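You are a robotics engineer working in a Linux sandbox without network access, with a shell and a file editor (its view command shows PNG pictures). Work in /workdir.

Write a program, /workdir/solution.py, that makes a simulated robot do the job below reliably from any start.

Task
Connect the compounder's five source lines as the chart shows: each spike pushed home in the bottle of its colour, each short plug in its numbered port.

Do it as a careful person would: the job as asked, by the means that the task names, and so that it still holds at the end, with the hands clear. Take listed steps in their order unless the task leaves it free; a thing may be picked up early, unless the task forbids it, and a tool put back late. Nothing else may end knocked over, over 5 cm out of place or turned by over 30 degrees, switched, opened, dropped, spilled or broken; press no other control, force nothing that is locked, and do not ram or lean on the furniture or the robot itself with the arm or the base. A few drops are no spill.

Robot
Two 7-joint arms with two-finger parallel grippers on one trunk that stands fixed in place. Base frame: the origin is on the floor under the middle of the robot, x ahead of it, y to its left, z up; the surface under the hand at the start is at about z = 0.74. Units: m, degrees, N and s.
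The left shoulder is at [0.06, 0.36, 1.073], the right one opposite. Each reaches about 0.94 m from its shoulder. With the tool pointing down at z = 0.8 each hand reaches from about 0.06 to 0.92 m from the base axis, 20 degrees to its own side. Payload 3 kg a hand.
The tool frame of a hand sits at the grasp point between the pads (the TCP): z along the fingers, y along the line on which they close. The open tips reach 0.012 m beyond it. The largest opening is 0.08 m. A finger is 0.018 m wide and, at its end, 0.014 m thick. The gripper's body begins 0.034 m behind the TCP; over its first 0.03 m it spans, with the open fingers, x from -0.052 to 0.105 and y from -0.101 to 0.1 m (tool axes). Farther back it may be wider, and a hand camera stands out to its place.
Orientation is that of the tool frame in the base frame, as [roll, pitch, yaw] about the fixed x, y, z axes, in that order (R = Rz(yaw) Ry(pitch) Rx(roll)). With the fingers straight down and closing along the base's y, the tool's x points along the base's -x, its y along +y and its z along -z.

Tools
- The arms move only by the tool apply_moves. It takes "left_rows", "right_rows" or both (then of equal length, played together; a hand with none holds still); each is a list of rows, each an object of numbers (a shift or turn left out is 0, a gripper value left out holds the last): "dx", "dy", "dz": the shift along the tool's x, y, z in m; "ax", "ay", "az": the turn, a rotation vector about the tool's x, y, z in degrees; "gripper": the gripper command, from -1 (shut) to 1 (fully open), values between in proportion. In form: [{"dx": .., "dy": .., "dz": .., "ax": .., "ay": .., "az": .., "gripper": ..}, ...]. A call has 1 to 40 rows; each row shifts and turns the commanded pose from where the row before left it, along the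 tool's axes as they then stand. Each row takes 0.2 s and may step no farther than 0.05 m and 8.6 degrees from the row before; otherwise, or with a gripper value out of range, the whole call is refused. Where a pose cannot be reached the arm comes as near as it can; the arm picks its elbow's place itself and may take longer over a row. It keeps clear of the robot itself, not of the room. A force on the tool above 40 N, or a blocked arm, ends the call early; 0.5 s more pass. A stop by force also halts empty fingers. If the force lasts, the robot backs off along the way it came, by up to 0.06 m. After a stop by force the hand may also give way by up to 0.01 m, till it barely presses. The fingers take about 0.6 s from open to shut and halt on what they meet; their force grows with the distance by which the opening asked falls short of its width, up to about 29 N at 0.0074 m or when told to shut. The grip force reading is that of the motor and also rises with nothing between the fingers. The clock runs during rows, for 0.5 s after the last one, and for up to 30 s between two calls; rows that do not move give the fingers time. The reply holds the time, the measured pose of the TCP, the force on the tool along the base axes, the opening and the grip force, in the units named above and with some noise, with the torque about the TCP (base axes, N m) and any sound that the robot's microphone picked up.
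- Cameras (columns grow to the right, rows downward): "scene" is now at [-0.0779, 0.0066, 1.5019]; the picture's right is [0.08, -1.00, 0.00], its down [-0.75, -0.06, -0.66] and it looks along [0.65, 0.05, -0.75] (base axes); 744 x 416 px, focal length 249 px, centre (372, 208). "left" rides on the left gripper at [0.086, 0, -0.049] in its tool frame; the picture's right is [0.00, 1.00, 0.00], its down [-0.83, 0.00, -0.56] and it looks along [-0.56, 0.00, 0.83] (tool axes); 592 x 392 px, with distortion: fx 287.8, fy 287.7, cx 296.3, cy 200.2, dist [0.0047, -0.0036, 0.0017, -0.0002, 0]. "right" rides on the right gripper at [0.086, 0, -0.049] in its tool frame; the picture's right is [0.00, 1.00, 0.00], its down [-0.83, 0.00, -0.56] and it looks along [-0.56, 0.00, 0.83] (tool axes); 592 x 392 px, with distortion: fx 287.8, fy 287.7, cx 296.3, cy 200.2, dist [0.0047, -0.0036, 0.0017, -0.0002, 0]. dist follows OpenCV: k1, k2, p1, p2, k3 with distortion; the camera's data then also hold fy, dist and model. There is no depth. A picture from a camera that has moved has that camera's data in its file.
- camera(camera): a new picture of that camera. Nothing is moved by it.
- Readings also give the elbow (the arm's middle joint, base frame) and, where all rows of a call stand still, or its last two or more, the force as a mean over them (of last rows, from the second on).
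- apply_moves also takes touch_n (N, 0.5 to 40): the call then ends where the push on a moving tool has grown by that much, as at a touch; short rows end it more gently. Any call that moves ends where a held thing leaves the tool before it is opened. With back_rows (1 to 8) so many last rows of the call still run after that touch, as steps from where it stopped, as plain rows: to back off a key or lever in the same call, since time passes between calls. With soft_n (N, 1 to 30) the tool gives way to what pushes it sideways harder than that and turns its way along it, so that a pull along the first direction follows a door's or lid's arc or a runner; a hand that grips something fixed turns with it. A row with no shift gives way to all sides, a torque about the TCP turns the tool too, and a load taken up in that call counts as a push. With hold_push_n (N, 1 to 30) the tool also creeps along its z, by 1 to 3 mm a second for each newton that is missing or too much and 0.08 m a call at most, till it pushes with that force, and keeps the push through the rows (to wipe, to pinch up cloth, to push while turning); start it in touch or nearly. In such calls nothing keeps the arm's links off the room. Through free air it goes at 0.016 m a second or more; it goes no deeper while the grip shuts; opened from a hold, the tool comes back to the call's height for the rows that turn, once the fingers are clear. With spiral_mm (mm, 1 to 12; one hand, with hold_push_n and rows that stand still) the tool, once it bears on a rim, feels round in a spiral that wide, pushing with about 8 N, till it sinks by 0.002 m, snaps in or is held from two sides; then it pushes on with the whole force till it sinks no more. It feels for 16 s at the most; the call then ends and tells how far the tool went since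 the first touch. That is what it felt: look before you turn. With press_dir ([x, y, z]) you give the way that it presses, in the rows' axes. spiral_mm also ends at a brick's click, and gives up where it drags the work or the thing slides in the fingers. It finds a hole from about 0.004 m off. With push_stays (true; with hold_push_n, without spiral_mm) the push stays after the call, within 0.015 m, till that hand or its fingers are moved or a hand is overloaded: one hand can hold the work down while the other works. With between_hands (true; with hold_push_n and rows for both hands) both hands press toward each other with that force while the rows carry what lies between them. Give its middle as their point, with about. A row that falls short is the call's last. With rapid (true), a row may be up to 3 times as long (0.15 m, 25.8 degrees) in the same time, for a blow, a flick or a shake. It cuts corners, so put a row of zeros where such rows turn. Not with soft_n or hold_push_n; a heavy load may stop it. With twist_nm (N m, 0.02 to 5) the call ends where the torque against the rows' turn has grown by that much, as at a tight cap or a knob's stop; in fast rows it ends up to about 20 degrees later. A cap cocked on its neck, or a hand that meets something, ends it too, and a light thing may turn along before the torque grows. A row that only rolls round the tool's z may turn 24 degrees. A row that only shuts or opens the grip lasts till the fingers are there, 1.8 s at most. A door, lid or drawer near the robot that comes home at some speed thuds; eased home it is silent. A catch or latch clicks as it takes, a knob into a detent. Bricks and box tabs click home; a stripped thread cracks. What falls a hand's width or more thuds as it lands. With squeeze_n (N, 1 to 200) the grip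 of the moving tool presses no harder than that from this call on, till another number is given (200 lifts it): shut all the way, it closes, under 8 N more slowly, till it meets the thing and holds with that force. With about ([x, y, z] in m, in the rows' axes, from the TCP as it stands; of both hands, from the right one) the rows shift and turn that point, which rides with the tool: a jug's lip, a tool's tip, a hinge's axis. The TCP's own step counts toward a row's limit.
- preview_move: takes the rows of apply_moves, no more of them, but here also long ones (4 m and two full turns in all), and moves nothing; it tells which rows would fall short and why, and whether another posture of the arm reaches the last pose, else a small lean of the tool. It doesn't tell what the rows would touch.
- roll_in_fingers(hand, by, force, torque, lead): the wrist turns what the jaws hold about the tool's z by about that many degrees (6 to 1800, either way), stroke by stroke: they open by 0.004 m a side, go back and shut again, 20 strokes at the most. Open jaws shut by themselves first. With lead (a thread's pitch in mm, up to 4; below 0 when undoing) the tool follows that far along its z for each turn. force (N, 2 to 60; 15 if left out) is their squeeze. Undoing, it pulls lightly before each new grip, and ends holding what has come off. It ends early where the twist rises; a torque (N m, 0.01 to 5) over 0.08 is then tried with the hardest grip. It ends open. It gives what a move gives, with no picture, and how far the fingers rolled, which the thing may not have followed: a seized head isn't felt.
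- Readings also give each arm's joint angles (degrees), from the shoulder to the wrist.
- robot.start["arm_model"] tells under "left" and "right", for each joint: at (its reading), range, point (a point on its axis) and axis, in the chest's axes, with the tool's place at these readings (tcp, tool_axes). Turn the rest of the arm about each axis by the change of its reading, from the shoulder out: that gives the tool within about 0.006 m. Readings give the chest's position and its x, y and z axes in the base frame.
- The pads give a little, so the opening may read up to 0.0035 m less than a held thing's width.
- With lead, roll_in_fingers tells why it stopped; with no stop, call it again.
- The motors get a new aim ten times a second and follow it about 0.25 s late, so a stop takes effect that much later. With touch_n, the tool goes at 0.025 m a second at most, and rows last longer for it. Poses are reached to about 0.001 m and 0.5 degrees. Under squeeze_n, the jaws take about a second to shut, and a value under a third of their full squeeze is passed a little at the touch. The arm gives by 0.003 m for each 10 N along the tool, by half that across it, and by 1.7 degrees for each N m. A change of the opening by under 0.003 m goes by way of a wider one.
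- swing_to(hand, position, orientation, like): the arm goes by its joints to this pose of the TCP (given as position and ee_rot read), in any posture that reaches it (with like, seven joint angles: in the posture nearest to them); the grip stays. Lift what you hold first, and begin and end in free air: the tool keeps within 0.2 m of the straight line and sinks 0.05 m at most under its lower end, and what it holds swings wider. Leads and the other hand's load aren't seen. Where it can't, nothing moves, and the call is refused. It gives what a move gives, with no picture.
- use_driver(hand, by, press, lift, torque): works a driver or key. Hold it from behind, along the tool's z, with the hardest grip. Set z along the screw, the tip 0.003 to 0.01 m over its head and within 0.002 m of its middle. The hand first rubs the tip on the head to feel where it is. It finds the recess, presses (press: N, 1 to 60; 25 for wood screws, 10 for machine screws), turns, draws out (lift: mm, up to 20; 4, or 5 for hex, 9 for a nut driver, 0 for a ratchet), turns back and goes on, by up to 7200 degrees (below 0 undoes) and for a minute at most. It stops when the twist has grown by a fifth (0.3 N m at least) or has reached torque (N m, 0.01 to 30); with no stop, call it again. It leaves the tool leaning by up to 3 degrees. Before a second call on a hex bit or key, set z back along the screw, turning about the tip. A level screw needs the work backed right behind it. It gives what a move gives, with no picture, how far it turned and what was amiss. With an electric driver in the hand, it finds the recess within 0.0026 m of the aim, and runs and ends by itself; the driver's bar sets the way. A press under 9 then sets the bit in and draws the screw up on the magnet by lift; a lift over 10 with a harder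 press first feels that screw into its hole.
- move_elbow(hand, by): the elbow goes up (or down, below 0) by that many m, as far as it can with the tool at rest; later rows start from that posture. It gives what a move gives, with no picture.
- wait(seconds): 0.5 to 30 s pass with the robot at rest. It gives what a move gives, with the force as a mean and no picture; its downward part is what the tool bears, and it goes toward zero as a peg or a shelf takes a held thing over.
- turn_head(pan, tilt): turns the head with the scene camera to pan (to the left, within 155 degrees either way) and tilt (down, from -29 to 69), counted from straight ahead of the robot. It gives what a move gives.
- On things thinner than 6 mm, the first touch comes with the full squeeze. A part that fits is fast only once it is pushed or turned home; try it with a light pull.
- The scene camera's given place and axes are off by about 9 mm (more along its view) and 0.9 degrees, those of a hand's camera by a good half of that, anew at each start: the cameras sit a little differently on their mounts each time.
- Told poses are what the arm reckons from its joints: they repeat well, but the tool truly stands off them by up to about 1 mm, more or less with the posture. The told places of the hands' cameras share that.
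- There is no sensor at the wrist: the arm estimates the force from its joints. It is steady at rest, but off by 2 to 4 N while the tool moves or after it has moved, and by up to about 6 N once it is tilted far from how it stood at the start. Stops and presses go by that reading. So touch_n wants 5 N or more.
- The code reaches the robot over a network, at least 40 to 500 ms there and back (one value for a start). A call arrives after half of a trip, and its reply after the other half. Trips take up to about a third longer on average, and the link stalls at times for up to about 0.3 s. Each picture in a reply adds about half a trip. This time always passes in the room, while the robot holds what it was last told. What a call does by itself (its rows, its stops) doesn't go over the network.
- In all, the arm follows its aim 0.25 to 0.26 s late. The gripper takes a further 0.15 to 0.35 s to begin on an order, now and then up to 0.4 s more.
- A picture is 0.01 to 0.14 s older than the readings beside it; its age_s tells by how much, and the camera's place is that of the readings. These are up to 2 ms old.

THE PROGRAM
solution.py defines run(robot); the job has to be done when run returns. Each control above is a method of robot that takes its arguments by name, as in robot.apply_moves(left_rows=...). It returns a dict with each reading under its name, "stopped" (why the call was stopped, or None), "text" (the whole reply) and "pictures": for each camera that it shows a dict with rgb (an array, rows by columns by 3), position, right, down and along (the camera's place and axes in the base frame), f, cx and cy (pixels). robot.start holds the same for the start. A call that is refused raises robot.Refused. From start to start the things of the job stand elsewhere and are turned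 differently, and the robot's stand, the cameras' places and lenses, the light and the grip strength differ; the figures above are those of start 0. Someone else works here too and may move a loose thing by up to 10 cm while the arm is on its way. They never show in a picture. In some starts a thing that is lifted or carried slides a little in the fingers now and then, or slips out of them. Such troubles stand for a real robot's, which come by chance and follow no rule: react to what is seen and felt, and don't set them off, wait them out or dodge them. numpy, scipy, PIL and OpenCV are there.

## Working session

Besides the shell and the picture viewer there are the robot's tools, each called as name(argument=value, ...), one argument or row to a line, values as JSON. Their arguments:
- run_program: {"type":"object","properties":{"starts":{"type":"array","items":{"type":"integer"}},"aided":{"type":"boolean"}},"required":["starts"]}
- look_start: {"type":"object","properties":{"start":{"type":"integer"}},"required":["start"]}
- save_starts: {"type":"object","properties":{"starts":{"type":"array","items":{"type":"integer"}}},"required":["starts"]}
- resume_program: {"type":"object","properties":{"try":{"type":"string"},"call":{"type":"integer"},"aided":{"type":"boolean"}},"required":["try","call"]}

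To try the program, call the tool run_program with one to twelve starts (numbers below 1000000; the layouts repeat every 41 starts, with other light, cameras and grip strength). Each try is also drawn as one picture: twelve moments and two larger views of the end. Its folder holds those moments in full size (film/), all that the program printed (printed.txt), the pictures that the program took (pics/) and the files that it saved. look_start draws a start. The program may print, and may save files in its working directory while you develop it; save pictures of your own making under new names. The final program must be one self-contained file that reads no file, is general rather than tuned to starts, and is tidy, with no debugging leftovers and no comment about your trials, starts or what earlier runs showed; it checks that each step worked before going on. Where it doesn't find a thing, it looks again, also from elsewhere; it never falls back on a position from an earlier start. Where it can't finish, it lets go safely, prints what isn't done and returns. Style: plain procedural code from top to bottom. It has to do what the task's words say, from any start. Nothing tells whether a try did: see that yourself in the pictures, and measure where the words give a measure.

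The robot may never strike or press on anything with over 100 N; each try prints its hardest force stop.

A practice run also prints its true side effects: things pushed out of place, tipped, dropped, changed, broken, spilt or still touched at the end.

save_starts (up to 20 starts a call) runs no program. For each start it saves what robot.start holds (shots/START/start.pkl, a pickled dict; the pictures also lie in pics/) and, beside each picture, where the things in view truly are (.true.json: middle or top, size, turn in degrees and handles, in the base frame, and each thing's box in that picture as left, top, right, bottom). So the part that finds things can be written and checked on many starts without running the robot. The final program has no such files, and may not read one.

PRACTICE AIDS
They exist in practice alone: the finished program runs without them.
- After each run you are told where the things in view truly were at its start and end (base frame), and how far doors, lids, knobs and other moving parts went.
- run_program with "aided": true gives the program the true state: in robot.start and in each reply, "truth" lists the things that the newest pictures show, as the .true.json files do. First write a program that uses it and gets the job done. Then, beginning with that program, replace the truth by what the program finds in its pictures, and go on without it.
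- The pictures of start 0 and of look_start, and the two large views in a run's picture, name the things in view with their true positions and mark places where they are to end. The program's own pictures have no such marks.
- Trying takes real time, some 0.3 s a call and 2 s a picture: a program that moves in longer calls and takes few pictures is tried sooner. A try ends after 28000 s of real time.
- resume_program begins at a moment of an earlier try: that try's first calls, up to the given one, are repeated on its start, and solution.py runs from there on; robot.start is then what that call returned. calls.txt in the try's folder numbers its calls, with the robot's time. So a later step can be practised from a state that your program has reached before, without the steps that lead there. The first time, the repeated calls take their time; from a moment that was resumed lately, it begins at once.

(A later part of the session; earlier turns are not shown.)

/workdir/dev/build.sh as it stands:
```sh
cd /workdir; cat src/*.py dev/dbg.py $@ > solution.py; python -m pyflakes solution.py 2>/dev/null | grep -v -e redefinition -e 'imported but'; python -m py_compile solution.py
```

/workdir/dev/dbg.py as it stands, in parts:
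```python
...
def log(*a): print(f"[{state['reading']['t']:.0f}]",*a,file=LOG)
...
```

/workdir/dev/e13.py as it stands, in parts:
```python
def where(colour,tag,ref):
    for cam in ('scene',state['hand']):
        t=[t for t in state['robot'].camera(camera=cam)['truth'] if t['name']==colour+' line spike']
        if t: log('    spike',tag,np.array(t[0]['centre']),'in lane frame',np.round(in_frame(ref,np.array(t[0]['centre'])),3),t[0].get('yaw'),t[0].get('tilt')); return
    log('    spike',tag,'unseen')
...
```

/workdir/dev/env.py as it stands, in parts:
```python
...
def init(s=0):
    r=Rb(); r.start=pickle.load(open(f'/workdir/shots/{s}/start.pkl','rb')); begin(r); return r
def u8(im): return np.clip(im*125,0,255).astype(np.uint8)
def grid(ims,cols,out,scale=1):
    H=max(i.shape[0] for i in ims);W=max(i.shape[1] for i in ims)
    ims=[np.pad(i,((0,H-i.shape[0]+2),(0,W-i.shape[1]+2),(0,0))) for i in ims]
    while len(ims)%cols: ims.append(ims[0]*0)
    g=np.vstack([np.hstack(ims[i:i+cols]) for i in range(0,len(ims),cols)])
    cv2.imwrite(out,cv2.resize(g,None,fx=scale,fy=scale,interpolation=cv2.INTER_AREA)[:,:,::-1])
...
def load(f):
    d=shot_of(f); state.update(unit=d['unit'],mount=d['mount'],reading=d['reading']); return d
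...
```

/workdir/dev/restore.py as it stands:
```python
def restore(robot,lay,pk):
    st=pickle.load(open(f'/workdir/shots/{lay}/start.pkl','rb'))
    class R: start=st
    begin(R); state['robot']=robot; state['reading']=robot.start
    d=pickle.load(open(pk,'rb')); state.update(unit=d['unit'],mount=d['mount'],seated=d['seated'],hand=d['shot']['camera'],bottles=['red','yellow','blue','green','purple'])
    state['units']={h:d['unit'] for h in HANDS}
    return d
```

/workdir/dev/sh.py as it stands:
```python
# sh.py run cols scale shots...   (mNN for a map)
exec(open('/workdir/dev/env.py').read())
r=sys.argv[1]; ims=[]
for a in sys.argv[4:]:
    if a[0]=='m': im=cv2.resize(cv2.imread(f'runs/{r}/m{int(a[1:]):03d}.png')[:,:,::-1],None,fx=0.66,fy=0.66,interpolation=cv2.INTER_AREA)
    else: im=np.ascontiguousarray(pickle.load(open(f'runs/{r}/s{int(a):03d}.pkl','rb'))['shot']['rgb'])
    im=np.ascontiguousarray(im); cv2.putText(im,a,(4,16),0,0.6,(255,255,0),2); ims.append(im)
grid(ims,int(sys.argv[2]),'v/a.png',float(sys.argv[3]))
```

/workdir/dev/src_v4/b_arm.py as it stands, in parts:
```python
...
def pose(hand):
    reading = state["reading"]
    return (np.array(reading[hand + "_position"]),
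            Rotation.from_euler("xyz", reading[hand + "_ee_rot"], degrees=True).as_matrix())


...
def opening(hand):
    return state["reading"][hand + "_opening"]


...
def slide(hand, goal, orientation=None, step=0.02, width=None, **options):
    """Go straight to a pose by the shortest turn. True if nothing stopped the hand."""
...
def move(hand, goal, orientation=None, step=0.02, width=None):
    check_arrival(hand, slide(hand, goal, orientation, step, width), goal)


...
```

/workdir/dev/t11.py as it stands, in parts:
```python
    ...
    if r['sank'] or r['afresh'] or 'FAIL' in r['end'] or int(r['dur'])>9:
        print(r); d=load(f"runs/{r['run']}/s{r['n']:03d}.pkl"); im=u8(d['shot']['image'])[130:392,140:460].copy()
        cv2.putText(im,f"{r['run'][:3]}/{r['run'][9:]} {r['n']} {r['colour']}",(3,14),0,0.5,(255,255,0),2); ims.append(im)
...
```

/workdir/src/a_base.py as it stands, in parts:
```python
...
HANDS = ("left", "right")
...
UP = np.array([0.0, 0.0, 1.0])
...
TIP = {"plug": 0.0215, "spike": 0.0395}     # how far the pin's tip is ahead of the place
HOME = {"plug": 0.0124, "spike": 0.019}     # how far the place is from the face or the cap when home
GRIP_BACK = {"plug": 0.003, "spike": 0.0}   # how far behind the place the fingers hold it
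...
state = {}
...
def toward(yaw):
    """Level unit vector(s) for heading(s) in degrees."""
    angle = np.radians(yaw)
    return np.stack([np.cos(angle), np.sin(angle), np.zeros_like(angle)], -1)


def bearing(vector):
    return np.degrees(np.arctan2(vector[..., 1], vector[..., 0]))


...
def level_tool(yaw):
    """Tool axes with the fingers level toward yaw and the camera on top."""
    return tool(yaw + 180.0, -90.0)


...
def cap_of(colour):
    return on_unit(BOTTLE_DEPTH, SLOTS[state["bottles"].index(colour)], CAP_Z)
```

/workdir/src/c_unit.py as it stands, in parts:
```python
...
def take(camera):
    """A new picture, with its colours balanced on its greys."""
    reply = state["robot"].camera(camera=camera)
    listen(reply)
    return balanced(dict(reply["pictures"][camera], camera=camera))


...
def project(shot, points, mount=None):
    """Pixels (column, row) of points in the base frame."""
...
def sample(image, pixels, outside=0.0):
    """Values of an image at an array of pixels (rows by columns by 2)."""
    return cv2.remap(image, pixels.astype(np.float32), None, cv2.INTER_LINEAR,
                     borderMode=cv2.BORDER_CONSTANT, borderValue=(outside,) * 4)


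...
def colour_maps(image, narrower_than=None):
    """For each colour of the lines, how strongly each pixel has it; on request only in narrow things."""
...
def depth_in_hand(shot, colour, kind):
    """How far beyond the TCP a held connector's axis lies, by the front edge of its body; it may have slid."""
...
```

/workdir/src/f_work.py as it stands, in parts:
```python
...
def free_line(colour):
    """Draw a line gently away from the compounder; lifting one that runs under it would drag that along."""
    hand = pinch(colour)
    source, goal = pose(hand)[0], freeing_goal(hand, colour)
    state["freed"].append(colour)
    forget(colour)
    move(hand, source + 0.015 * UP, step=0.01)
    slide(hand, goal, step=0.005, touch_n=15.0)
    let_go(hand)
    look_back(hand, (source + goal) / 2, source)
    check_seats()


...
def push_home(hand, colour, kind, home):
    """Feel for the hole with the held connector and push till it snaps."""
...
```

View /workdir/v/a.png

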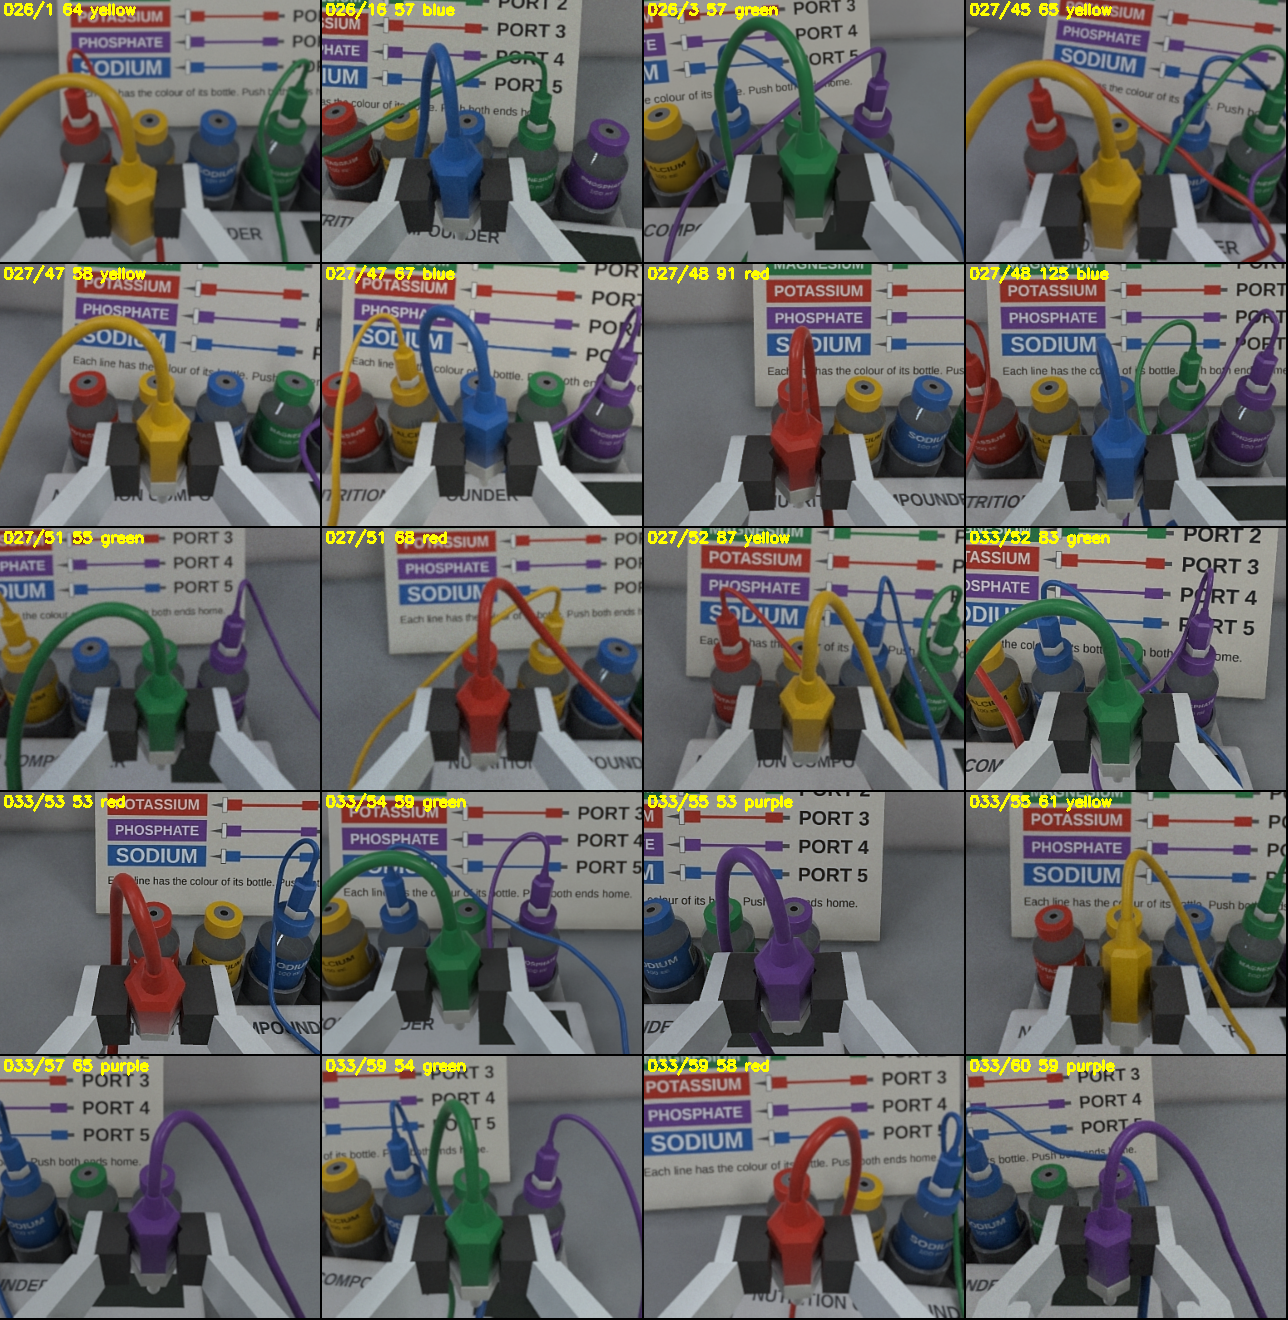

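```bash
cd /workdir && cat > dev/e20.py <<'E'
def run(robot):
    d=restore(robot,14,'/workdir/runs/033_start55/s061.pkl'); state['chart']=['yellow','green','red','purple','blue']; state['held']='spike'
    hand,colour='right','yellow'
    yaw=bearing(pose(hand)[1][:,2]); ahead, level = toward(yaw), level_tool(yaw)
    global send
    s0=send
    def send(h,rows,**k):
        r=s0(h,rows,**k); take(h)
        log(k,pose(h)[0],r[h+'_force'],opening(h),r['stopped'],[l for l in r['text'].splitlines() if ':' not in l[:24]][:3],[(t['centre'],t.get('tilt')) for t in state['truth'] or [] if t['name'] in('yellow line spike','calcium bottle')])
        return r
    cap = cap_of(colour) - 0.00775 * ahead
    move(hand, cap + 0.06 * UP, level)
    slide(hand, cap + (TIP["spike"] + 0.003) * UP, level, step=0.004, touch_n=10.0)
    push_home(hand, colour, "spike", cap + HOME["spike"] * UP)
E
ls shots | tr '\n' ' '; sh dev/build.sh dev/restore.py dev/e20.py
```

```text
0 1 10 11 12 13 14 15 16 17 18 19 2 3 4 5 6 7 8 9 
```

resume_program(
  try="033_start55",
  call=326,
  aided=true,
)

```text
start 55: the program ran to its end; ended at 814 s after 38 calls; force stops 0; side effects: none; picture: runs/034_start55/film.png
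truly, at the start (base frame, m): red source line middle [0.676, -0.325, 0.743]; red line spike middle [0.801, -0.364, 0.747], turned -117.0 degrees; red line plug middle [0.779, -0.402, 0.746], turned -117.0 degrees; yellow source line middle [0.559, 0.218, 0.743]; yellow line spike middle [0.666, 0.295, 0.747], turned -64.0 degrees; yellow line plug middle [0.683, 0.254, 0.746], turned -64.0 degrees; blue source line middle [0.534, -0.496, 0.743]; blue line spike middle [0.657, -0.45, 0.747], turned -79.0 degrees; blue line plug middle [0.662, -0.494, 0.746], turned -79.0 degrees; green source line middle [0.522, -0.279, 0.743]; green line spike middle [0.654, -0.271, 0.747], turned -97.0 degrees; green line plug middle [0.645, -0.315, 0.747], turned -95.0 degrees; purple source line middle [0.58, 0.136, 0.743]; purple line spike middle [0.705, 0.177, 0.747], turned -82.0 degrees; purple line plug middle [0.708, 0.133, 0.746], turned -82.0 degrees; potassium bottle middle [0.736, 0.062, 0.814], turned -88.0 degrees
truly, at the end (base frame, m): red source line middle [0.453, -0.158, 0.747]; red line spike middle [0.304, -0.298, 0.747], turned 152.0 degrees; yellow source line middle [0.663, -0.017, 0.794]; yellow line spike middle [0.786, 0.045, 0.749], turned -176.0 degrees; yellow line plug middle [0.603, 0.057, 0.771], turned -88.0 degrees; green line spike middle [0.742, -0.109, 0.872], turned 28.0 degrees; purple source line middle [0.665, -0.169, 0.83]; purple line spike middle [0.744, -0.166, 0.872], turned 152.0 degrees; purple line plug middle [0.609, -0.114, 0.771], turned 93.0 degrees; calcium bottle middle [0.737, 0.005, 0.814], turned -88.0 degrees; potassium bottle middle [0.736, 0.062, 0.814], turned -88.0 degrees; sodium bottle middle [0.739, -0.052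, 0.814], turned -88.0 degrees; nutrition compounder middle [0.695, -0.054, 0.771], turned -88.0 degrees; magnesium bottle middle [0.742, -0.109, 0.814], turned -88.0 degrees; phosphate bottle middle [0.744, -0.166, 0.814], turned -88.0 degrees; line chart middle [0.913, -0.059, 0.873], turned -90.0 degrees
```

```bash
cd /workdir && grep -v '  shot' runs/034_start55/log.txt | cut -c1-420; python dev/sh.py 034_start55 3 0.7 1 2 3 4 6 7 8 9 10 11 12 14
```

```text
[772] {} [0.7289 0.0056 0.9261] [2.2, -0.4, 0.7] 0.0155 None ["right joints allow a turn about the tool's z of: [140.0, -240.0]"] [([0.735, 0.006, 0.913], 28), ([0.738, 0.005, 0.814], 0)]
[774] {'touch_n': 10.0} [0.7296 0.0048 0.9085] [2.8, -0.2, 0.5] 0.0155 None ["right joints allow a turn about the tool's z of: [140.0, -230.0]"] [([0.736, 0.005, 0.896], 28), ([0.738, 0.005, 0.814], 0)]
[778]    ! row 3 (right hand): it sank and bears again, or is held from two sides [] [0.7274 0.0049 0.8884] [0.8, -0.2, 4.0]
[778] {'spiral_mm': 4.0, 'hold_push_n': 22.0, 'press_dir': [-1.0, 0.0, 0.0]} [0.7274 0.0049 0.8884] [0.8, -0.2, 4.0] 0.0151 stopped in row 3 (right hand): it sank and bears again, or is held from two sides; the commanded pose is now the measured one ["right joints allow a turn about the tool's z of: [140.0, -230.0]", 'the right tool went since the first touch: [-0.003, -0.0001, -0.0114]', 'stopped in row 3 (right han
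[780] {'hold_push_n': 25.0, 'press_dir': [-1.0, 0.0, 0.0]} [0.7292 0.0061 0.8848] [0.1, -0.6, 22.1] 0.0151 None ["right joints allow a turn about the tool's z of: [140.0, -220.0]"] [([0.733, 0.006, 0.875], 49), ([0.737, 0.005, 0.814], 0)]
[783] {'hold_push_n': 30.0, 'press_dir': [-1.0, 0.0, 0.0]} [0.7306 0.0072 0.8829] [2.2, 1.1, 30.8] 0.014 None ["right joints allow a turn about the tool's z of: [160.0, -220.0]"] [([0.734, 0.007, 0.875], 52), ([0.737, 0.005, 0.814], 0)]
[785] {'hold_push_n': 30.0, 'press_dir': [-1.0, 0.0, 0.0]} [0.7316 0.0062 0.8826] [3.2, -0.3, 28.9] 0.014 None ["right joints allow a turn about the tool's z of: [160.0, -220.0]"] [([0.734, 0.006, 0.875], 52), ([0.737, 0.005, 0.814], 0)]
[785] press_afresh right [0.7293 0.0049 0.885 ]
[788] {} [0.7319 0.0055 0.8828] [3.1, -0.2, -0.7] 0.0241 None ["right joints allow a turn about the tool's z of: [140.0, -230.0]"] [([0.786, 0.045, 0.749], 92), ([0.737, 0.005, 0.814], 0)]
[790] {} [0.7251 0.0048 0.8766] [2.3, -0.7, -0.6] 0.0241 None ["right joints allow a turn about the tool's z of: [140.0, -230.0]"] [([0.786, 0.045, 0.749], 92), ([0.737, 0.005, 0.814], 0)]
[792] {} [0.725  0.005  0.8769] [2.3, -0.8, -0.3] 0.0 None ["right joints allow a turn about the tool's z of: [140.0, -230.0]"] [([0.786, 0.045, 0.749], 92), ([0.737, 0.005, 0.814], 0)]
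[794] {'touch_n': 35.0} [0.7292 0.0049 0.8754] [-0.5, -0.4, 6.5] 0.0 None ["right joints allow a turn about the tool's z of: [140.0, -220.0]"] [([0.786, 0.045, 0.749], 92), ([0.738, 0.005, 0.814], 1)]
[796] {} [0.7289 0.0049 0.8752] [2.2, 1.0, 0.0] 0.0241 None ["right joints allow a turn about the tool's z of: [140.0, -220.0]"] [([0.786, 0.045, 0.749], 92), ([0.737, 0.005, 0.814], 0)]
[798] {} [0.73   0.0047 0.8895] [2.5, -1.2, -1.0] 0.0241 None ["right joints allow a turn about the tool's z of: [140.0, -230.0]"] [([0.786, 0.045, 0.749], 92), ([0.737, 0.005, 0.814], 0)]
[800] {} [0.73   0.0046 0.8895] [2.3, -0.7, -0.6] 0.0 None ["right joints allow a turn about the tool's z of: [140.0, -230.0]"] [([0.786, 0.045, 0.749], 92), ([0.737, 0.005, 0.814], 0)]
[803] {'touch_n': 35.0} [0.7293 0.0046 0.8748] [2.1, 0.1, 4.0] 0.0 None ["right joints allow a turn about the tool's z of: [140.0, -220.0]"] [([0.786, 0.045, 0.749], 92), ([0.737, 0.005, 0.814], 0)]
[804] {} [0.7292 0.0045 0.8737] [3.5, 0.1, 0.3] 0.0241 None ["right joints allow a turn about the tool's z of: [140.0, -220.0]"] [([0.786, 0.045, 0.749], 92), ([0.737, 0.005, 0.814], 0)]
[807] {} [0.7289 0.0046 0.8925] [3.7, -0.2, -0.9] 0.0241 None ["right joints allow a turn about the tool's z of: [140.0, -230.0]"] [([0.786, 0.045, 0.749], 92), ([0.737, 0.005, 0.814], 0)]
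[808] {} [0.7289 0.0045 0.8924] [3.4, 0.2, -0.8] 0.0 None ["right joints allow a turn about the tool's z of: [140.0, -230.0]"] [([0.786, 0.045, 0.749], 92), ([0.737, 0.005, 0.814], 0)]
[812] {'touch_n': 35.0} [0.7294 0.005  0.8751] [1.1, -1.3, 5.3] 0.0 None ["right joints allow a turn about the tool's z of: [140.0, -220.0]"] [([0.786, 0.045, 0.749], 92), ([0.737, 0.005, 0.814], 0)]
[814] {} [0.7294 0.0048 0.875 ] [2.6, 0.1, 0.3] 0.0299 None ["right joints allow a turn about the tool's z of: [140.0, -220.0]"] [([0.786, 0.045, 0.749], 92), ([0.737, 0.005, 0.814], 0)]
[814]    pushed yellow spike [-0.01    0.0002 -0.0001] [] 40
```

View /workdir/v/a.png

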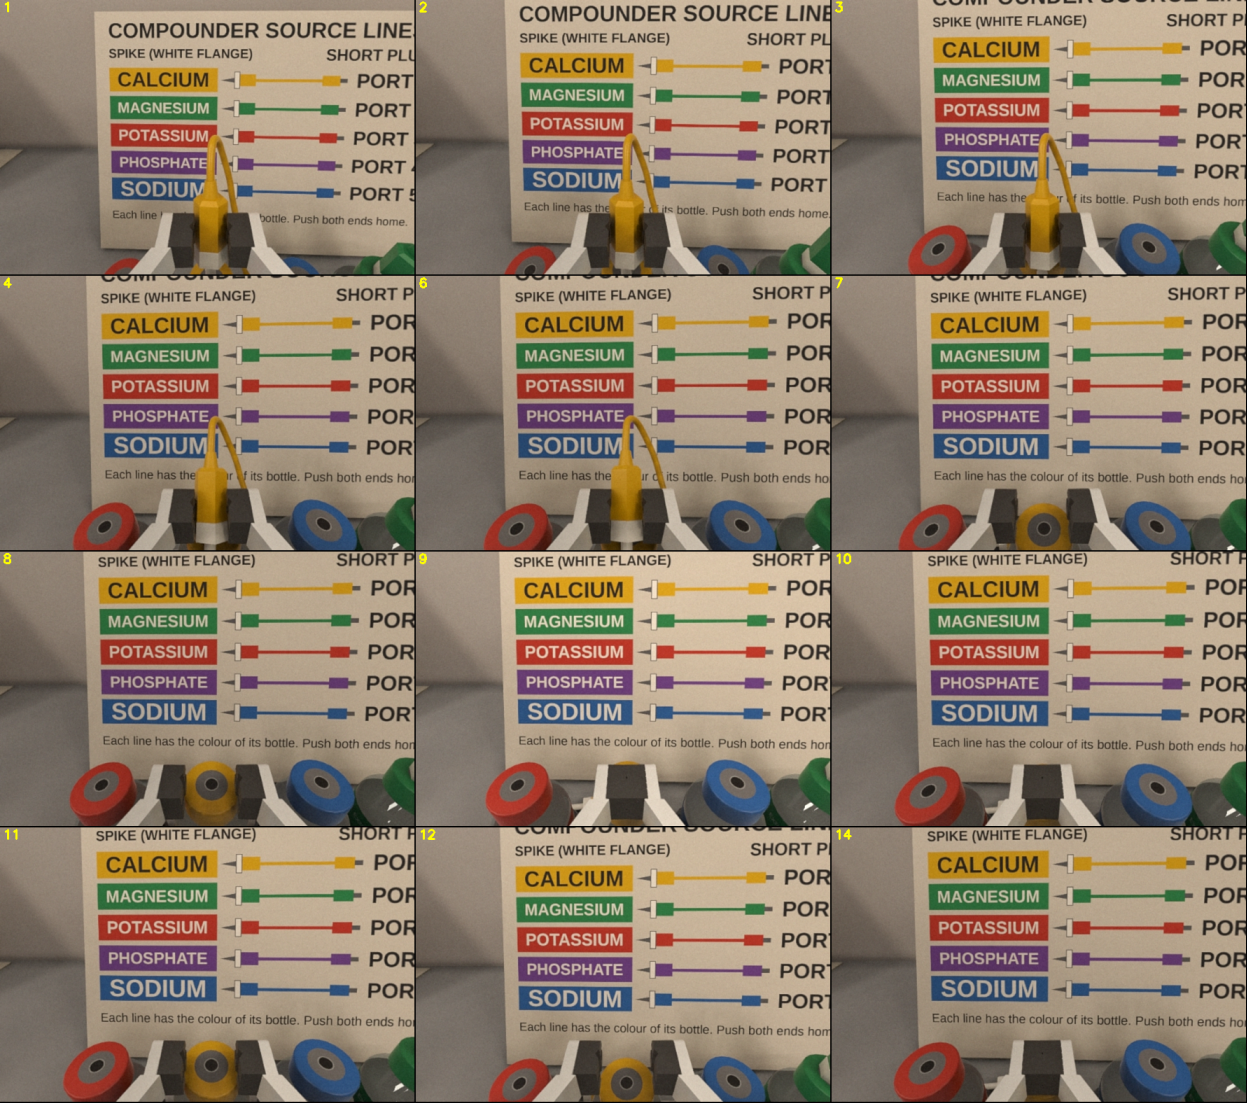

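```bash
cd /workdir && cat > dev/t12.py <<'E'
exec(open('dev/env.py').read())
import re
init(0); rows=[]
for f in sorted(glob.glob('runs/02[67]_start*/log.txt')+glob.glob('runs/033_start*/log.txt')):
    L=open(f).read().splitlines()
    for i,l in enumerate(L):
        if '   depth' in l:
            w=[x for x in L[:i] if 'work_on' in x and 'FAIL' not in x][-1].split(); n=int([x for x in L[:i] if '  shot' in x][-1].split()[2])
            j=next(k for k in range(i,len(L)) if 'pushed' in L[k] or 'FAIL' in L[k])
            run=f.split('/')[1]; d=load(f'runs/{run}/s{n:03d}.pkl'); t=[t for t in d['truth'] if t['name']==f'{w[2]} line {w[3]}']
            if not t: continue
            p,o=pose(d['shot']['camera']); m=re.search(r'pushed \w+ \w+ \[(.*?)\]',L[j])
            rows.append(dict(run=run,n=n,colour=w[2],kind=w[3],tilt=t[0].get('tilt'),c=o.T@(np.array(t[0]['centre'])-p)*1e3,used=float(l.split()[2]),
                 push=np.array(m[1].split(),float)*1e3 if m else np.full(3,np.nan),dur=L[j].split()[-1],hand=d['shot']['camera']))
pickle.dump(rows,open('dev/held.pkl','wb'))
print(t[0])
for k in ('plug','spike'):
    R=[r for r in rows if r['kind']==k]; print(k,len(R),np.sort([r['tilt'] for r in R]))
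    print(' x',np.sort([r['c'][0] for r in R]).round(0)); print(' y',np.std([r['c'][1] for r in R]))
    for h in HANDS:
        a=np.array([r['push']+[0,r['c'][1],r['c'][2]-r['used']] for r in R if r['hand']==h]); print(h,'centre at home minus aim',np.nanmedian(a,0),np.nanstd(a,0))
E
python dev/t12.py
```

```text
{'name': 'yellow line spike', 'centre': [0.648, 0.048, 0.934], 'size': [0.017, 0.015, 0.052], 'yaw': -90.0, 'tilt': 0, 'foot_top_z': [0.908, 0.96]}
plug 121 [ 86  88  89  89  89  90  90  90  90  90  90  90  90  90  90  90  90  90  90  90  90  90  90  90  90  90  90  90  90  90  90  90  90  90  90  90  90  90  90  90  90  90  90  90  90  90  90  90  90
  90  90  90  90  90  90  90  90  90  90  90  90  91  91  91  91  91  91  91  91  91  91  91  91  91  91  91  91  91  91  91  91  91  91  91  91  91  91  91  91  91  91  91  91  91  91  91  91  92
  92  92  92  92  92  92  92  92  93  93  93  94  94  94  95  96  97  98  99 107 108 109 111]
 x [-9. -9. -9. -9. -9. -9. -9. -9. -9. -8. -8. -8. -8. -8. -8. -8. -8. -8. -8. -8. -8. -8. -8. -8. -8. -8. -8. -8. -8. -8. -8. -8. -8. -8. -8. -8. -8. -8. -8. -7. -7. -7. -7. -7. -7. -7. -7. -7. -7.
 -7. -7. -7. -7. -7. -7. -7. -7. -7. -7. -7. -7. -7. -7. -7. -7. -7. -7. -7. -7. -7. -7. -7. -7. -7. -7. -7. -7. -7. -7. -6. -6. -6. -6. -6. -6. -6. -6. -6. -6. -6. -6. -6. -6. -6. -6. -6. -6. -6.
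 -6. -6. -6. -6. -6. -6. -6. -6. -6. -6. -6. -6. -6. -5. -5. -5. -5. -5. -5. -5. -5. -4. -3.]
 y 0.5760439515874606
left centre at home minus aim [-0.35    0.0964 -0.3864] [1.7414 1.0458 1.0956]
right centre at home minus aim [-0.4     0.2338 -0.3888] [1.0626 0.8883 1.0446]
spike 118 [ 0  0  0  0  0  0  0  0  0  0  0  0  0  0  0  0  0  0  0  0  0  0  0  0  0  0  0  0  0  0  0  0  0  1  1  1  1  1  1  1  1  1  1  1  1  1  1  1  1  1  1  1  1  1  1  1  1  1  1  1  1  1  1  1  1  1
  1  1  1  1  1  1  1  1  1  1  1  1  1  1  1  1  1  1  1  1  1  1  1  1  1  1  1  1  1  1  2  2  2  2  2  2  2  2  2  2  2  2  3  3  3  3  4  4  4  5 12 28]
 x [-15. -15. -15. -15. -15. -15. -15. -15. -15. -15. -15. -14. -14. -14. -14. -14. -14. -14. -14. -14. -14. -14. -14. -14. -14. -14. -14. -14. -14. -14. -14. -14. -14. -14. -13. -13. -13. -13. -13.
 -13. -13. -13. -13. -13. -13. -13. -13. -13. -13. -13. -13. -13. -13. -13. -13. -13. -13. -13. -12. -12. -12. -12. -12. -12. -12. -12. -12. -12. -12. -12. -12. -12. -12. -12. -12. -12. -12. -12.
 -12. -12. -12. -12. -12. -12. -12. -12. -12. -12. -12. -12. -12. -12. -12. -12. -12. -12. -12. -12. -12. -12. -12. -11. -11. -11. -11. -11. -11. -11. -11. -11. -11. -11. -11. -11. -10. -10. -10.
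  -9.]
 y 0.5787039470077991
left centre at home minus aim [-0.8    -0.1448  0.1005] [1.6252 0.9782 1.5387]
right centre at home minus aim [-0.5     0.0638  0.7834] [1.8697 1.1694 1.3738]
```

```bash
cd /workdir && cat > dev/t13.py <<'E'
exec(open('dev/env.py').read())
init(0); rows=[r for r in pickle.load(open('dev/held.pkl','rb')) if r['kind']=='spike']
rows.sort(key=lambda r:-r['tilt']); ims=[]
for r in rows[:10]+rows[10::3]:
    d=load(f"runs/{r['run']}/s{r['n']:03d}.pkl"); s=d['shot']; p,o=pose(s['camera'])
    dep=depth_in_hand(s,r['colour'],'spike')
    y,x=np.meshgrid(np.arange(-0.01,0.01,0.0002),np.arange(0.04,-0.03,-0.0002))
    im=u8(sample(s['image'],project(s,p+np.stack([x,y,0*x+dep-0.007],-1)@o.T))*1.4)
    for xx in (-0.012,0.012): cv2.line(im,(0,int((0.04-xx)/0.0002)),(12,int((0.04-xx)/0.0002)),(255,255,255),1)
    cv2.putText(im,str(r['tilt']),(3,14),0,0.5,(255,255,255),2); ims.append(im)
grid(ims[:36],12,'v/a.png')
E
python dev/t13.py
```

```text
(no output)
```

View /workdir/v/a.png

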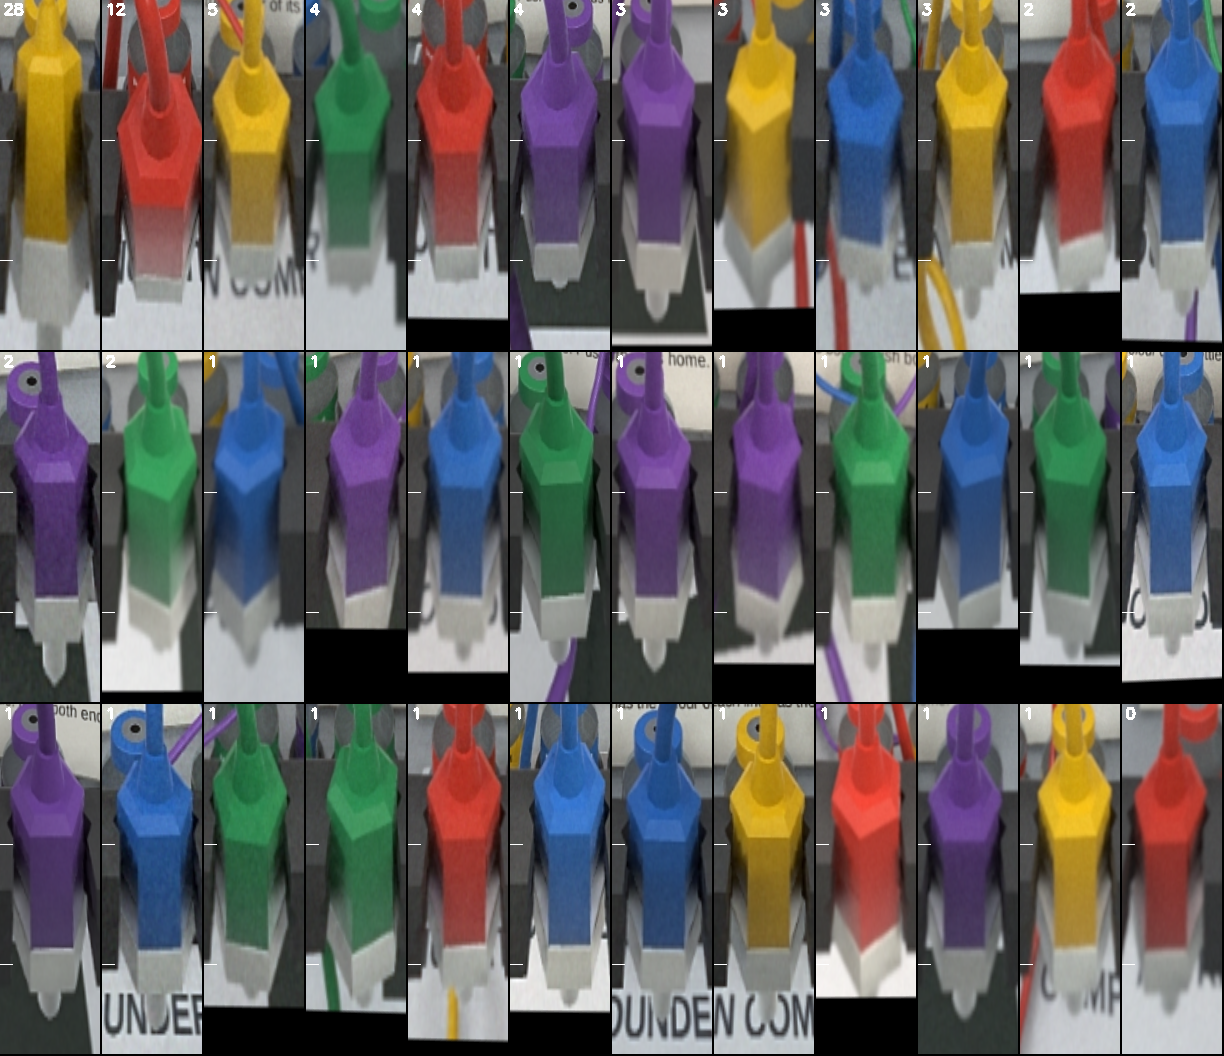

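```bash
cd /workdir && cat > dev/t14.py <<'E'
exec(open('dev/env.py').read())
init(0); rows=pickle.load(open('dev/held.pkl','rb'))
SH=[]
for r in rows:
    d=load(f"runs/{r['run']}/s{r['n']:03d}.pkl"); SH.append(d)
def lie(shot,colour,kind,R,F,B):
    position, orientation = pose(shot["camera"])
    depth, pivot = (grid.reshape(-1, 1) for grid in np.meshgrid(np.arange(-0.002, 0.018, 0.00025), np.radians(np.arange(-20.0, 46.0))))
    def seen(along):
        x = along * np.cos(pivot) + R * np.sin(pivot) - GRIP_BACK[kind]
        z = depth + along * np.sin(pivot) - R * np.cos(pivot)
        points = np.stack(np.broadcast_arrays(x, np.linspace(-0.002, 0.002, 5), z), -1)
        return sample(shot["image"], project(shot, position + points @ orientation.T))
    def tint(along): return np.sqrt(colour_maps(seen(along))[colour].mean(1))
    def light(along): return np.log(seen(along).max(2).mean(1)+0.02)
    side=np.min([tint(a) for a in np.linspace(F+0.001,B+0.003,5)],0)
    front=side-tint(F-0.001)
    rear=light(B+0.001)-light(B-0.001)
    s=front+rear-0.1*np.abs(pivot[:,0])
    i=s.argmax(); return depth[i,0]*1e3,np.degrees(pivot[i,0]),front[i],rear[i]
for kind,R,F,B in (('spike',0.0075,-0.0135,0.012),('plug',0.0065,-0.012,0.012)):
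    out=[]
    for r,d in zip(rows,SH):
        if r['kind']!=kind: continue
        state.update(unit=d['unit'],mount=d['mount'],reading=d['reading'])
        out.append((*lie(d['shot'],r['colour'],kind,R,F,B),r['c'][2],r['tilt']-(90 if kind=='plug' else 0),r['c'][0],depth_in_hand(d['shot'],r['colour'],kind)*1e3))
    a=np.array(out); ok=np.abs(a[:,5])<3
    print(kind,'depth err',np.median(a[ok,0]-a[ok,4]).round(2),np.std(a[ok,0]-a[ok,4]).round(2),'old',np.std(a[ok,7]-a[ok,4]).round(2),'pivot',np.median(a[ok,1]),np.std(a[ok,1]).round(1),np.sort(a[ok,1]).round()[[0,1,2,3,-4,-3,-2,-1]],'front',np.sort(a[:,2])[:4],'rear',np.sort(a[:,3])[:4])
    print(a[~ok].round(2))
E
python dev/t14.py
```

```text
spike depth err 2.27 4.21 old 1.33 pivot -3.0000000000000004 13.7 [-20. -20. -19. -19.  30.  31.  32.  44.] front [0. 0. 0. 0.] rear [-0.0147  0.031   0.0551  0.0572]
[[  4.     1.     0.14   0.24   4.98   4.   -14.4    5.25]
 [ 10.    -1.     0.49   0.32   7.21   3.   -11.8    7.25]
 [  7.    32.     0.58  -0.01   1.72   3.   -14.3    1.5 ]
 [ 12.    21.     0.61   0.06   5.14   3.   -12.     6.75]
 [ 11.25  19.     0.63   0.15   5.31   5.   -11.99   6.25]
 [ -2.   -14.     0.     3.49   6.54   4.   -13.48   8.75]
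 [  9.25  29.     0.68   0.08   5.65   3.   -13.7    3.25]
 [  9.75   7.     0.45   0.13   5.49  12.    -9.6    8.75]
 [  7.25  -7.     0.49   0.33   5.41   4.   -10.7    5.5 ]
 [ 13.    17.     0.77   0.17   6.    28.   -13.3    7.75]]
plug depth err 0.87 5.34 old 0.78 pivot -1.0 14.8 [-20. -20. -19. -18.  44.  44.  45.  45.] front [-0.0573  0.      0.      0.    ] rear [-0.0317 -0.0036  0.003   0.0105]
[[ -2.   -20.     0.     2.38   7.91   4.    -5.73   8.25]
 [  9.75   9.     0.56   0.13   9.71  21.    -7.23   7.75]
 [  8.25   0.     0.54   0.16   8.71   3.    -8.51   7.5 ]
 [ 10.25  32.     0.67   0.13   7.61  19.    -6.36   6.5 ]
 [  7.25  34.     0.82   0.02   2.29   7.    -4.81   3.25]
 [  4.    21.     0.41   0.15   0.1    9.    -4.97   1.5 ]
 [ -2.   -19.     0.     3.57   7.29   3.    -8.02   6.75]
 [  8.5   20.     0.44   0.23   4.71   8.    -3.45   6.  ]
 [ 12.25   4.     0.4    0.25  12.01   5.    -8.5   11.25]
 [  8.     0.     0.53   0.11   7.35   4.    -7.17   7.  ]
 [ 13.5   35.     0.7    0.18   9.69  18.    -6.03   9.75]
 [ -2.   -16.     0.     1.6    9.07   3.    -8.54   8.75]
 [ -1.    -1.     0.     1.55  14.19  -4.    -9.45  13.75]
 [  5.75  16.     0.71   0.09   3.32   6.    -5.49   3.  ]
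 [  8.75   3.     0.41   0.2    7.64   4.    -8.26   7.75]
 [ 10.5   34.     0.63   0.17   7.41  17.    -7.05   7.25]]
```

```bash
cd /workdir && cat > dev/t15.py <<'E'
exec(open('dev/env.py').read())
init(0); rows=pickle.load(open('dev/held.pkl','rb'))
try: P=pickle.load(open('dev/profiles.pkl','rb'))
except Exception:
    P=[]
    for r in rows:
        d=load(f"runs/{r['run']}/s{r['n']:03d}.pkl"); s=d['shot']; p,o=pose(s['camera'])
        y,x=np.meshgrid(np.linspace(-0.002,0.002,5),np.arange(-0.03,0.05,0.00025))
        P.append(sample(s['image'],project(s,p+np.stack([x,y,0*x],-1)@o.T)))
    pickle.dump(P,open('dev/profiles.pkl','wb'))
for kind in ('spike','plug'):
    I=[i for i,r in enumerate(rows) if r['kind']==kind]; I.sort(key=lambda i:-abs(rows[i]['tilt']-(90 if kind=='plug' else 0)))
    a=np.hstack([np.repeat(P[i],2,1) for i in I]); g=np.hstack([np.repeat(np.gradient(np.log(cv2.GaussianBlur(P[i].max(2).mean(1,keepdims=True),(1,0),0,sigmaY=2)+0.02),axis=0),10,1) for i in I])
    globals()[kind]=np.vstack([u8(a*1.5)[::-1],np.repeat(np.clip(128+g*4000,0,255).astype(np.uint8)[::-1,:,None],3,2)])
grid([spike,plug],1,'v/a.png')
E
python dev/t15.py
```

```text
(no output)
```

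View /workdir/v/a.png

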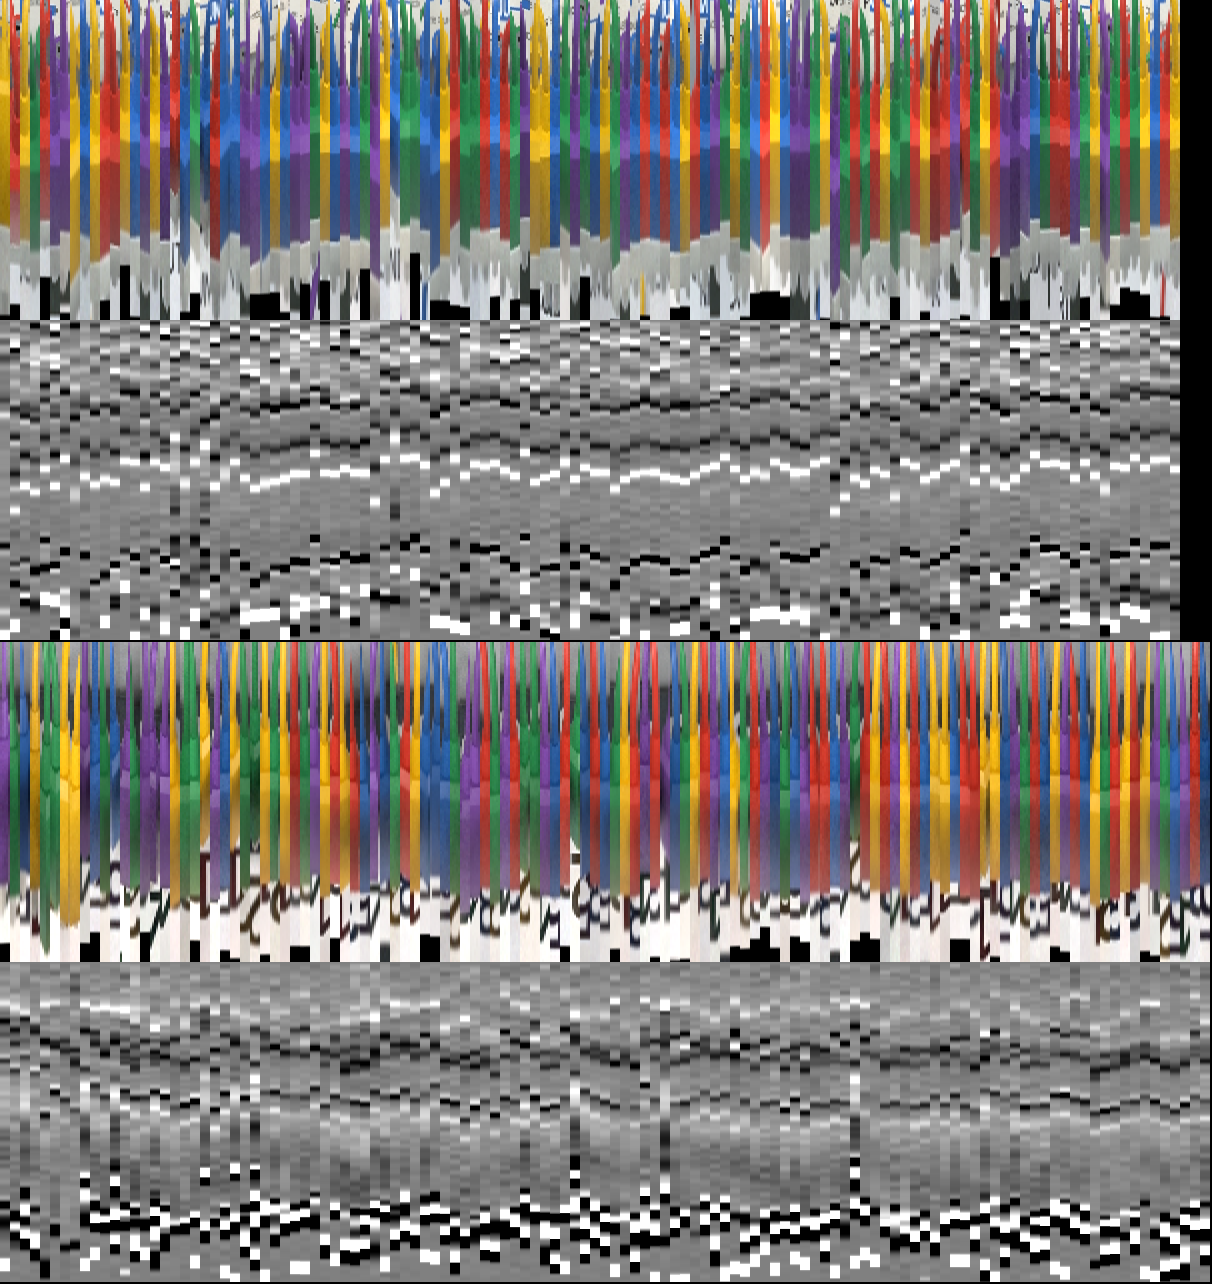

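```bash
cd /workdir && cat > dev/t14.py <<'E'
exec(open('dev/env.py').read())
init(0); rows=pickle.load(open('dev/held.pkl','rb'))
SH=[load(f"runs/{r['run']}/s{r['n']:03d}.pkl") for r in rows]
def lie(shot,colour,kind,R,F,B,th):
    position, orientation = pose(shot["camera"])
    def pixels(x, y, z):
        return project(shot, position + np.stack(np.broadcast_arrays(x, y, z), -1) @ orientation.T)
    strip = pixels(np.arange(-0.03, 0.06, 0.00025)[:, None], np.linspace(-0.002, 0.002, 5), 0.0)
    image = sample(shot["image"], strip)
    strength = colour_maps(image)[colour].mean(1)
    stretches = ndimage.label(strength > th * np.percentile(strength,90))[0]
    front = (stretches == np.bincount(stretches, stretches > 0).argmax()).argmax()
    brightening = ndimage.gaussian_filter1d(np.log(image.max(2).mean(1) + 0.02), 2.0, order=1)
    rear = front + 30 + np.where(stretches==stretches[front],brightening,0)[front + 30:front + 190].argmax()
    def misfit(values):
        depth, pivot = values
        along = np.array([F,B])
        edges = pixels(along * np.cos(pivot) + R * np.sin(pivot) - GRIP_BACK[kind], 0.0, depth + along * np.sin(pivot) - R * np.cos(pivot))
        errors = edges[:, 1] - strip[[front, rear], 2, 1]
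        return errors if kind == "spike" else [errors[0], pivot]
    x=least_squares(misfit,[0.007,0.0],x_scale=[0.001,0.05]).x
    return x[0]*1e3,np.degrees(x[1]),opening(shot['camera'])*1e3
for kind,R,F,B,th in (('spike',0.0075,-0.0135,0.012,0.3),('spike',0.0075,-0.0135,0.012,0.2),('spike',0.0065,-0.012,0.012,0.2),('plug',0.0055,-0.012,0.012,0.3),('plug',0.0055,-0.012,0.012,0.2)):
    out=[]
    for r,d in zip(rows,SH):
        if r['kind']!=kind: continue
        state.update(unit=d['unit'],mount=d['mount'],reading=d['reading'])
        out.append((*lie(d['shot'],r['colour'],kind,R,F,B,th),r['c'][2],r['tilt']-(90 if kind=='plug' else 0),r['c'][0],depth_in_hand(d['shot'],r['colour'],kind)*1e3))
    a=np.array(out); ok=np.abs(a[:,4])<3
    print(kind,'depth err',np.median(a[ok,0]-a[ok,3]).round(2),np.std(a[ok,0]-a[ok,3]).round(2),'old',np.std(a[ok,6]-a[ok,3]).round(2),'pivot',np.median(a[ok,1]).round(1),np.std(a[ok,1]).round(1),np.sort(a[ok,1]).round()[[0,1,2,3,-4,-3,-2,-1]])
    if kind=='spike':
        X=np.c_[np.ones(ok.sum()),a[ok,2]-15,a[ok,5]+13,a[ok,3]-6]
        for y in (a[ok,0]-a[ok,3],a[ok,1]): c=np.linalg.lstsq(X,y,rcond=None)[0]; print('  reg',c.round(2),np.std(y-X@c).round(2))
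        if th==0.2 and R==0.0075: print(a[~ok].round(1))
E
python dev/t14.py
```

```text
spike depth err 2.64 1.5 old 1.33 pivot -4.2 8.5 [-9. -8. -8. -7. -2. -2. 57. 59.]
  reg [ 2.6   0.45  0.19 -0.13] 1.43
  reg [-3.67  1.98 -0.66  0.04] 8.38
spike depth err 2.47 1.51 old 1.33 pivot -3.8 8.4 [-8. -6. -6. -6. -2. -1. 57. 59.]
  reg [ 2.43  0.55  0.19 -0.14] 1.43
  reg [-3.1   1.65 -0.64  0.05] 8.33
[[  6.5  -7.8  15.3   5.    4.  -14.4   5.2]
 [ 10.1  -1.5  15.6   7.2   3.  -11.8   7.2]
 [  4.3  -1.6  14.1   1.7   3.  -14.3   1.5]
 [  8.6  -6.5  15.4   5.1   3.  -12.    6.8]
 [  7.8  -8.6  15.5   5.3   5.  -12.    6.2]
 [ 10.1  -7.8  15.6   6.5   4.  -13.5   8.8]
 [  6.1  -2.4  15.5   5.6   3.  -13.7   3.3]
 [  6.4 -15.   15.4   5.5  12.   -9.6   8.8]
 [  7.2  -7.1  15.5   5.4   4.  -10.7   5.5]
 [ 13.1  17.2  15.5   6.   28.  -13.3   7.8]]
spike depth err 1.05 1.53 old 1.33 pivot -2.4 8.1 [-6. -5. -5. -5. -0.  0. 56. 59.]
  reg [ 0.99  0.54  0.18 -0.15] 1.45
  reg [-1.71  1.66 -0.58  0.07] 8.06
plug depth err 0.0 1.14 old 0.78 pivot 0.0 0.0 [-0. -0. -0. -0.  0.  0.  0.  0.]
plug depth err -0.21 1.02 old 0.78 pivot 0.0 0.0 [-0. -0. -0. -0.  0.  0.  0.  0.]
```

```bash
cd /workdir && cat > dev/t16.py <<'E'
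exec(open('dev/env.py').read())
init(0); ims=[]
for run in sorted(glob.glob('runs/02[67]_start*')+glob.glob('runs/033_start*')):
    L=open(run+'/log.txt').read().splitlines()
    idx=[i for i,l in enumerate(L) if l.endswith('check_seats')]
    if not idx: continue
    n=int([l for l in L[idx[-1]:] if '  shot' in l][0].split()[2]); d=load(f'{run}/s{n:03d}.pkl')
    order=''.join(l.split()[2][0] for l in L if 'pushed' in l and 'spike' in l)
    im=u8(d['shot']['image'])[::-1,::-1][0:370,130:450].copy()
    cv2.putText(im,run[5:8]+'/'+run[14:]+' '+order,(3,365),0,0.6,(255,255,0),2); ims.append(im)
grid(ims,6,'v/a.png',0.8)
E
python dev/t16.py
```

```text
(no output)
```

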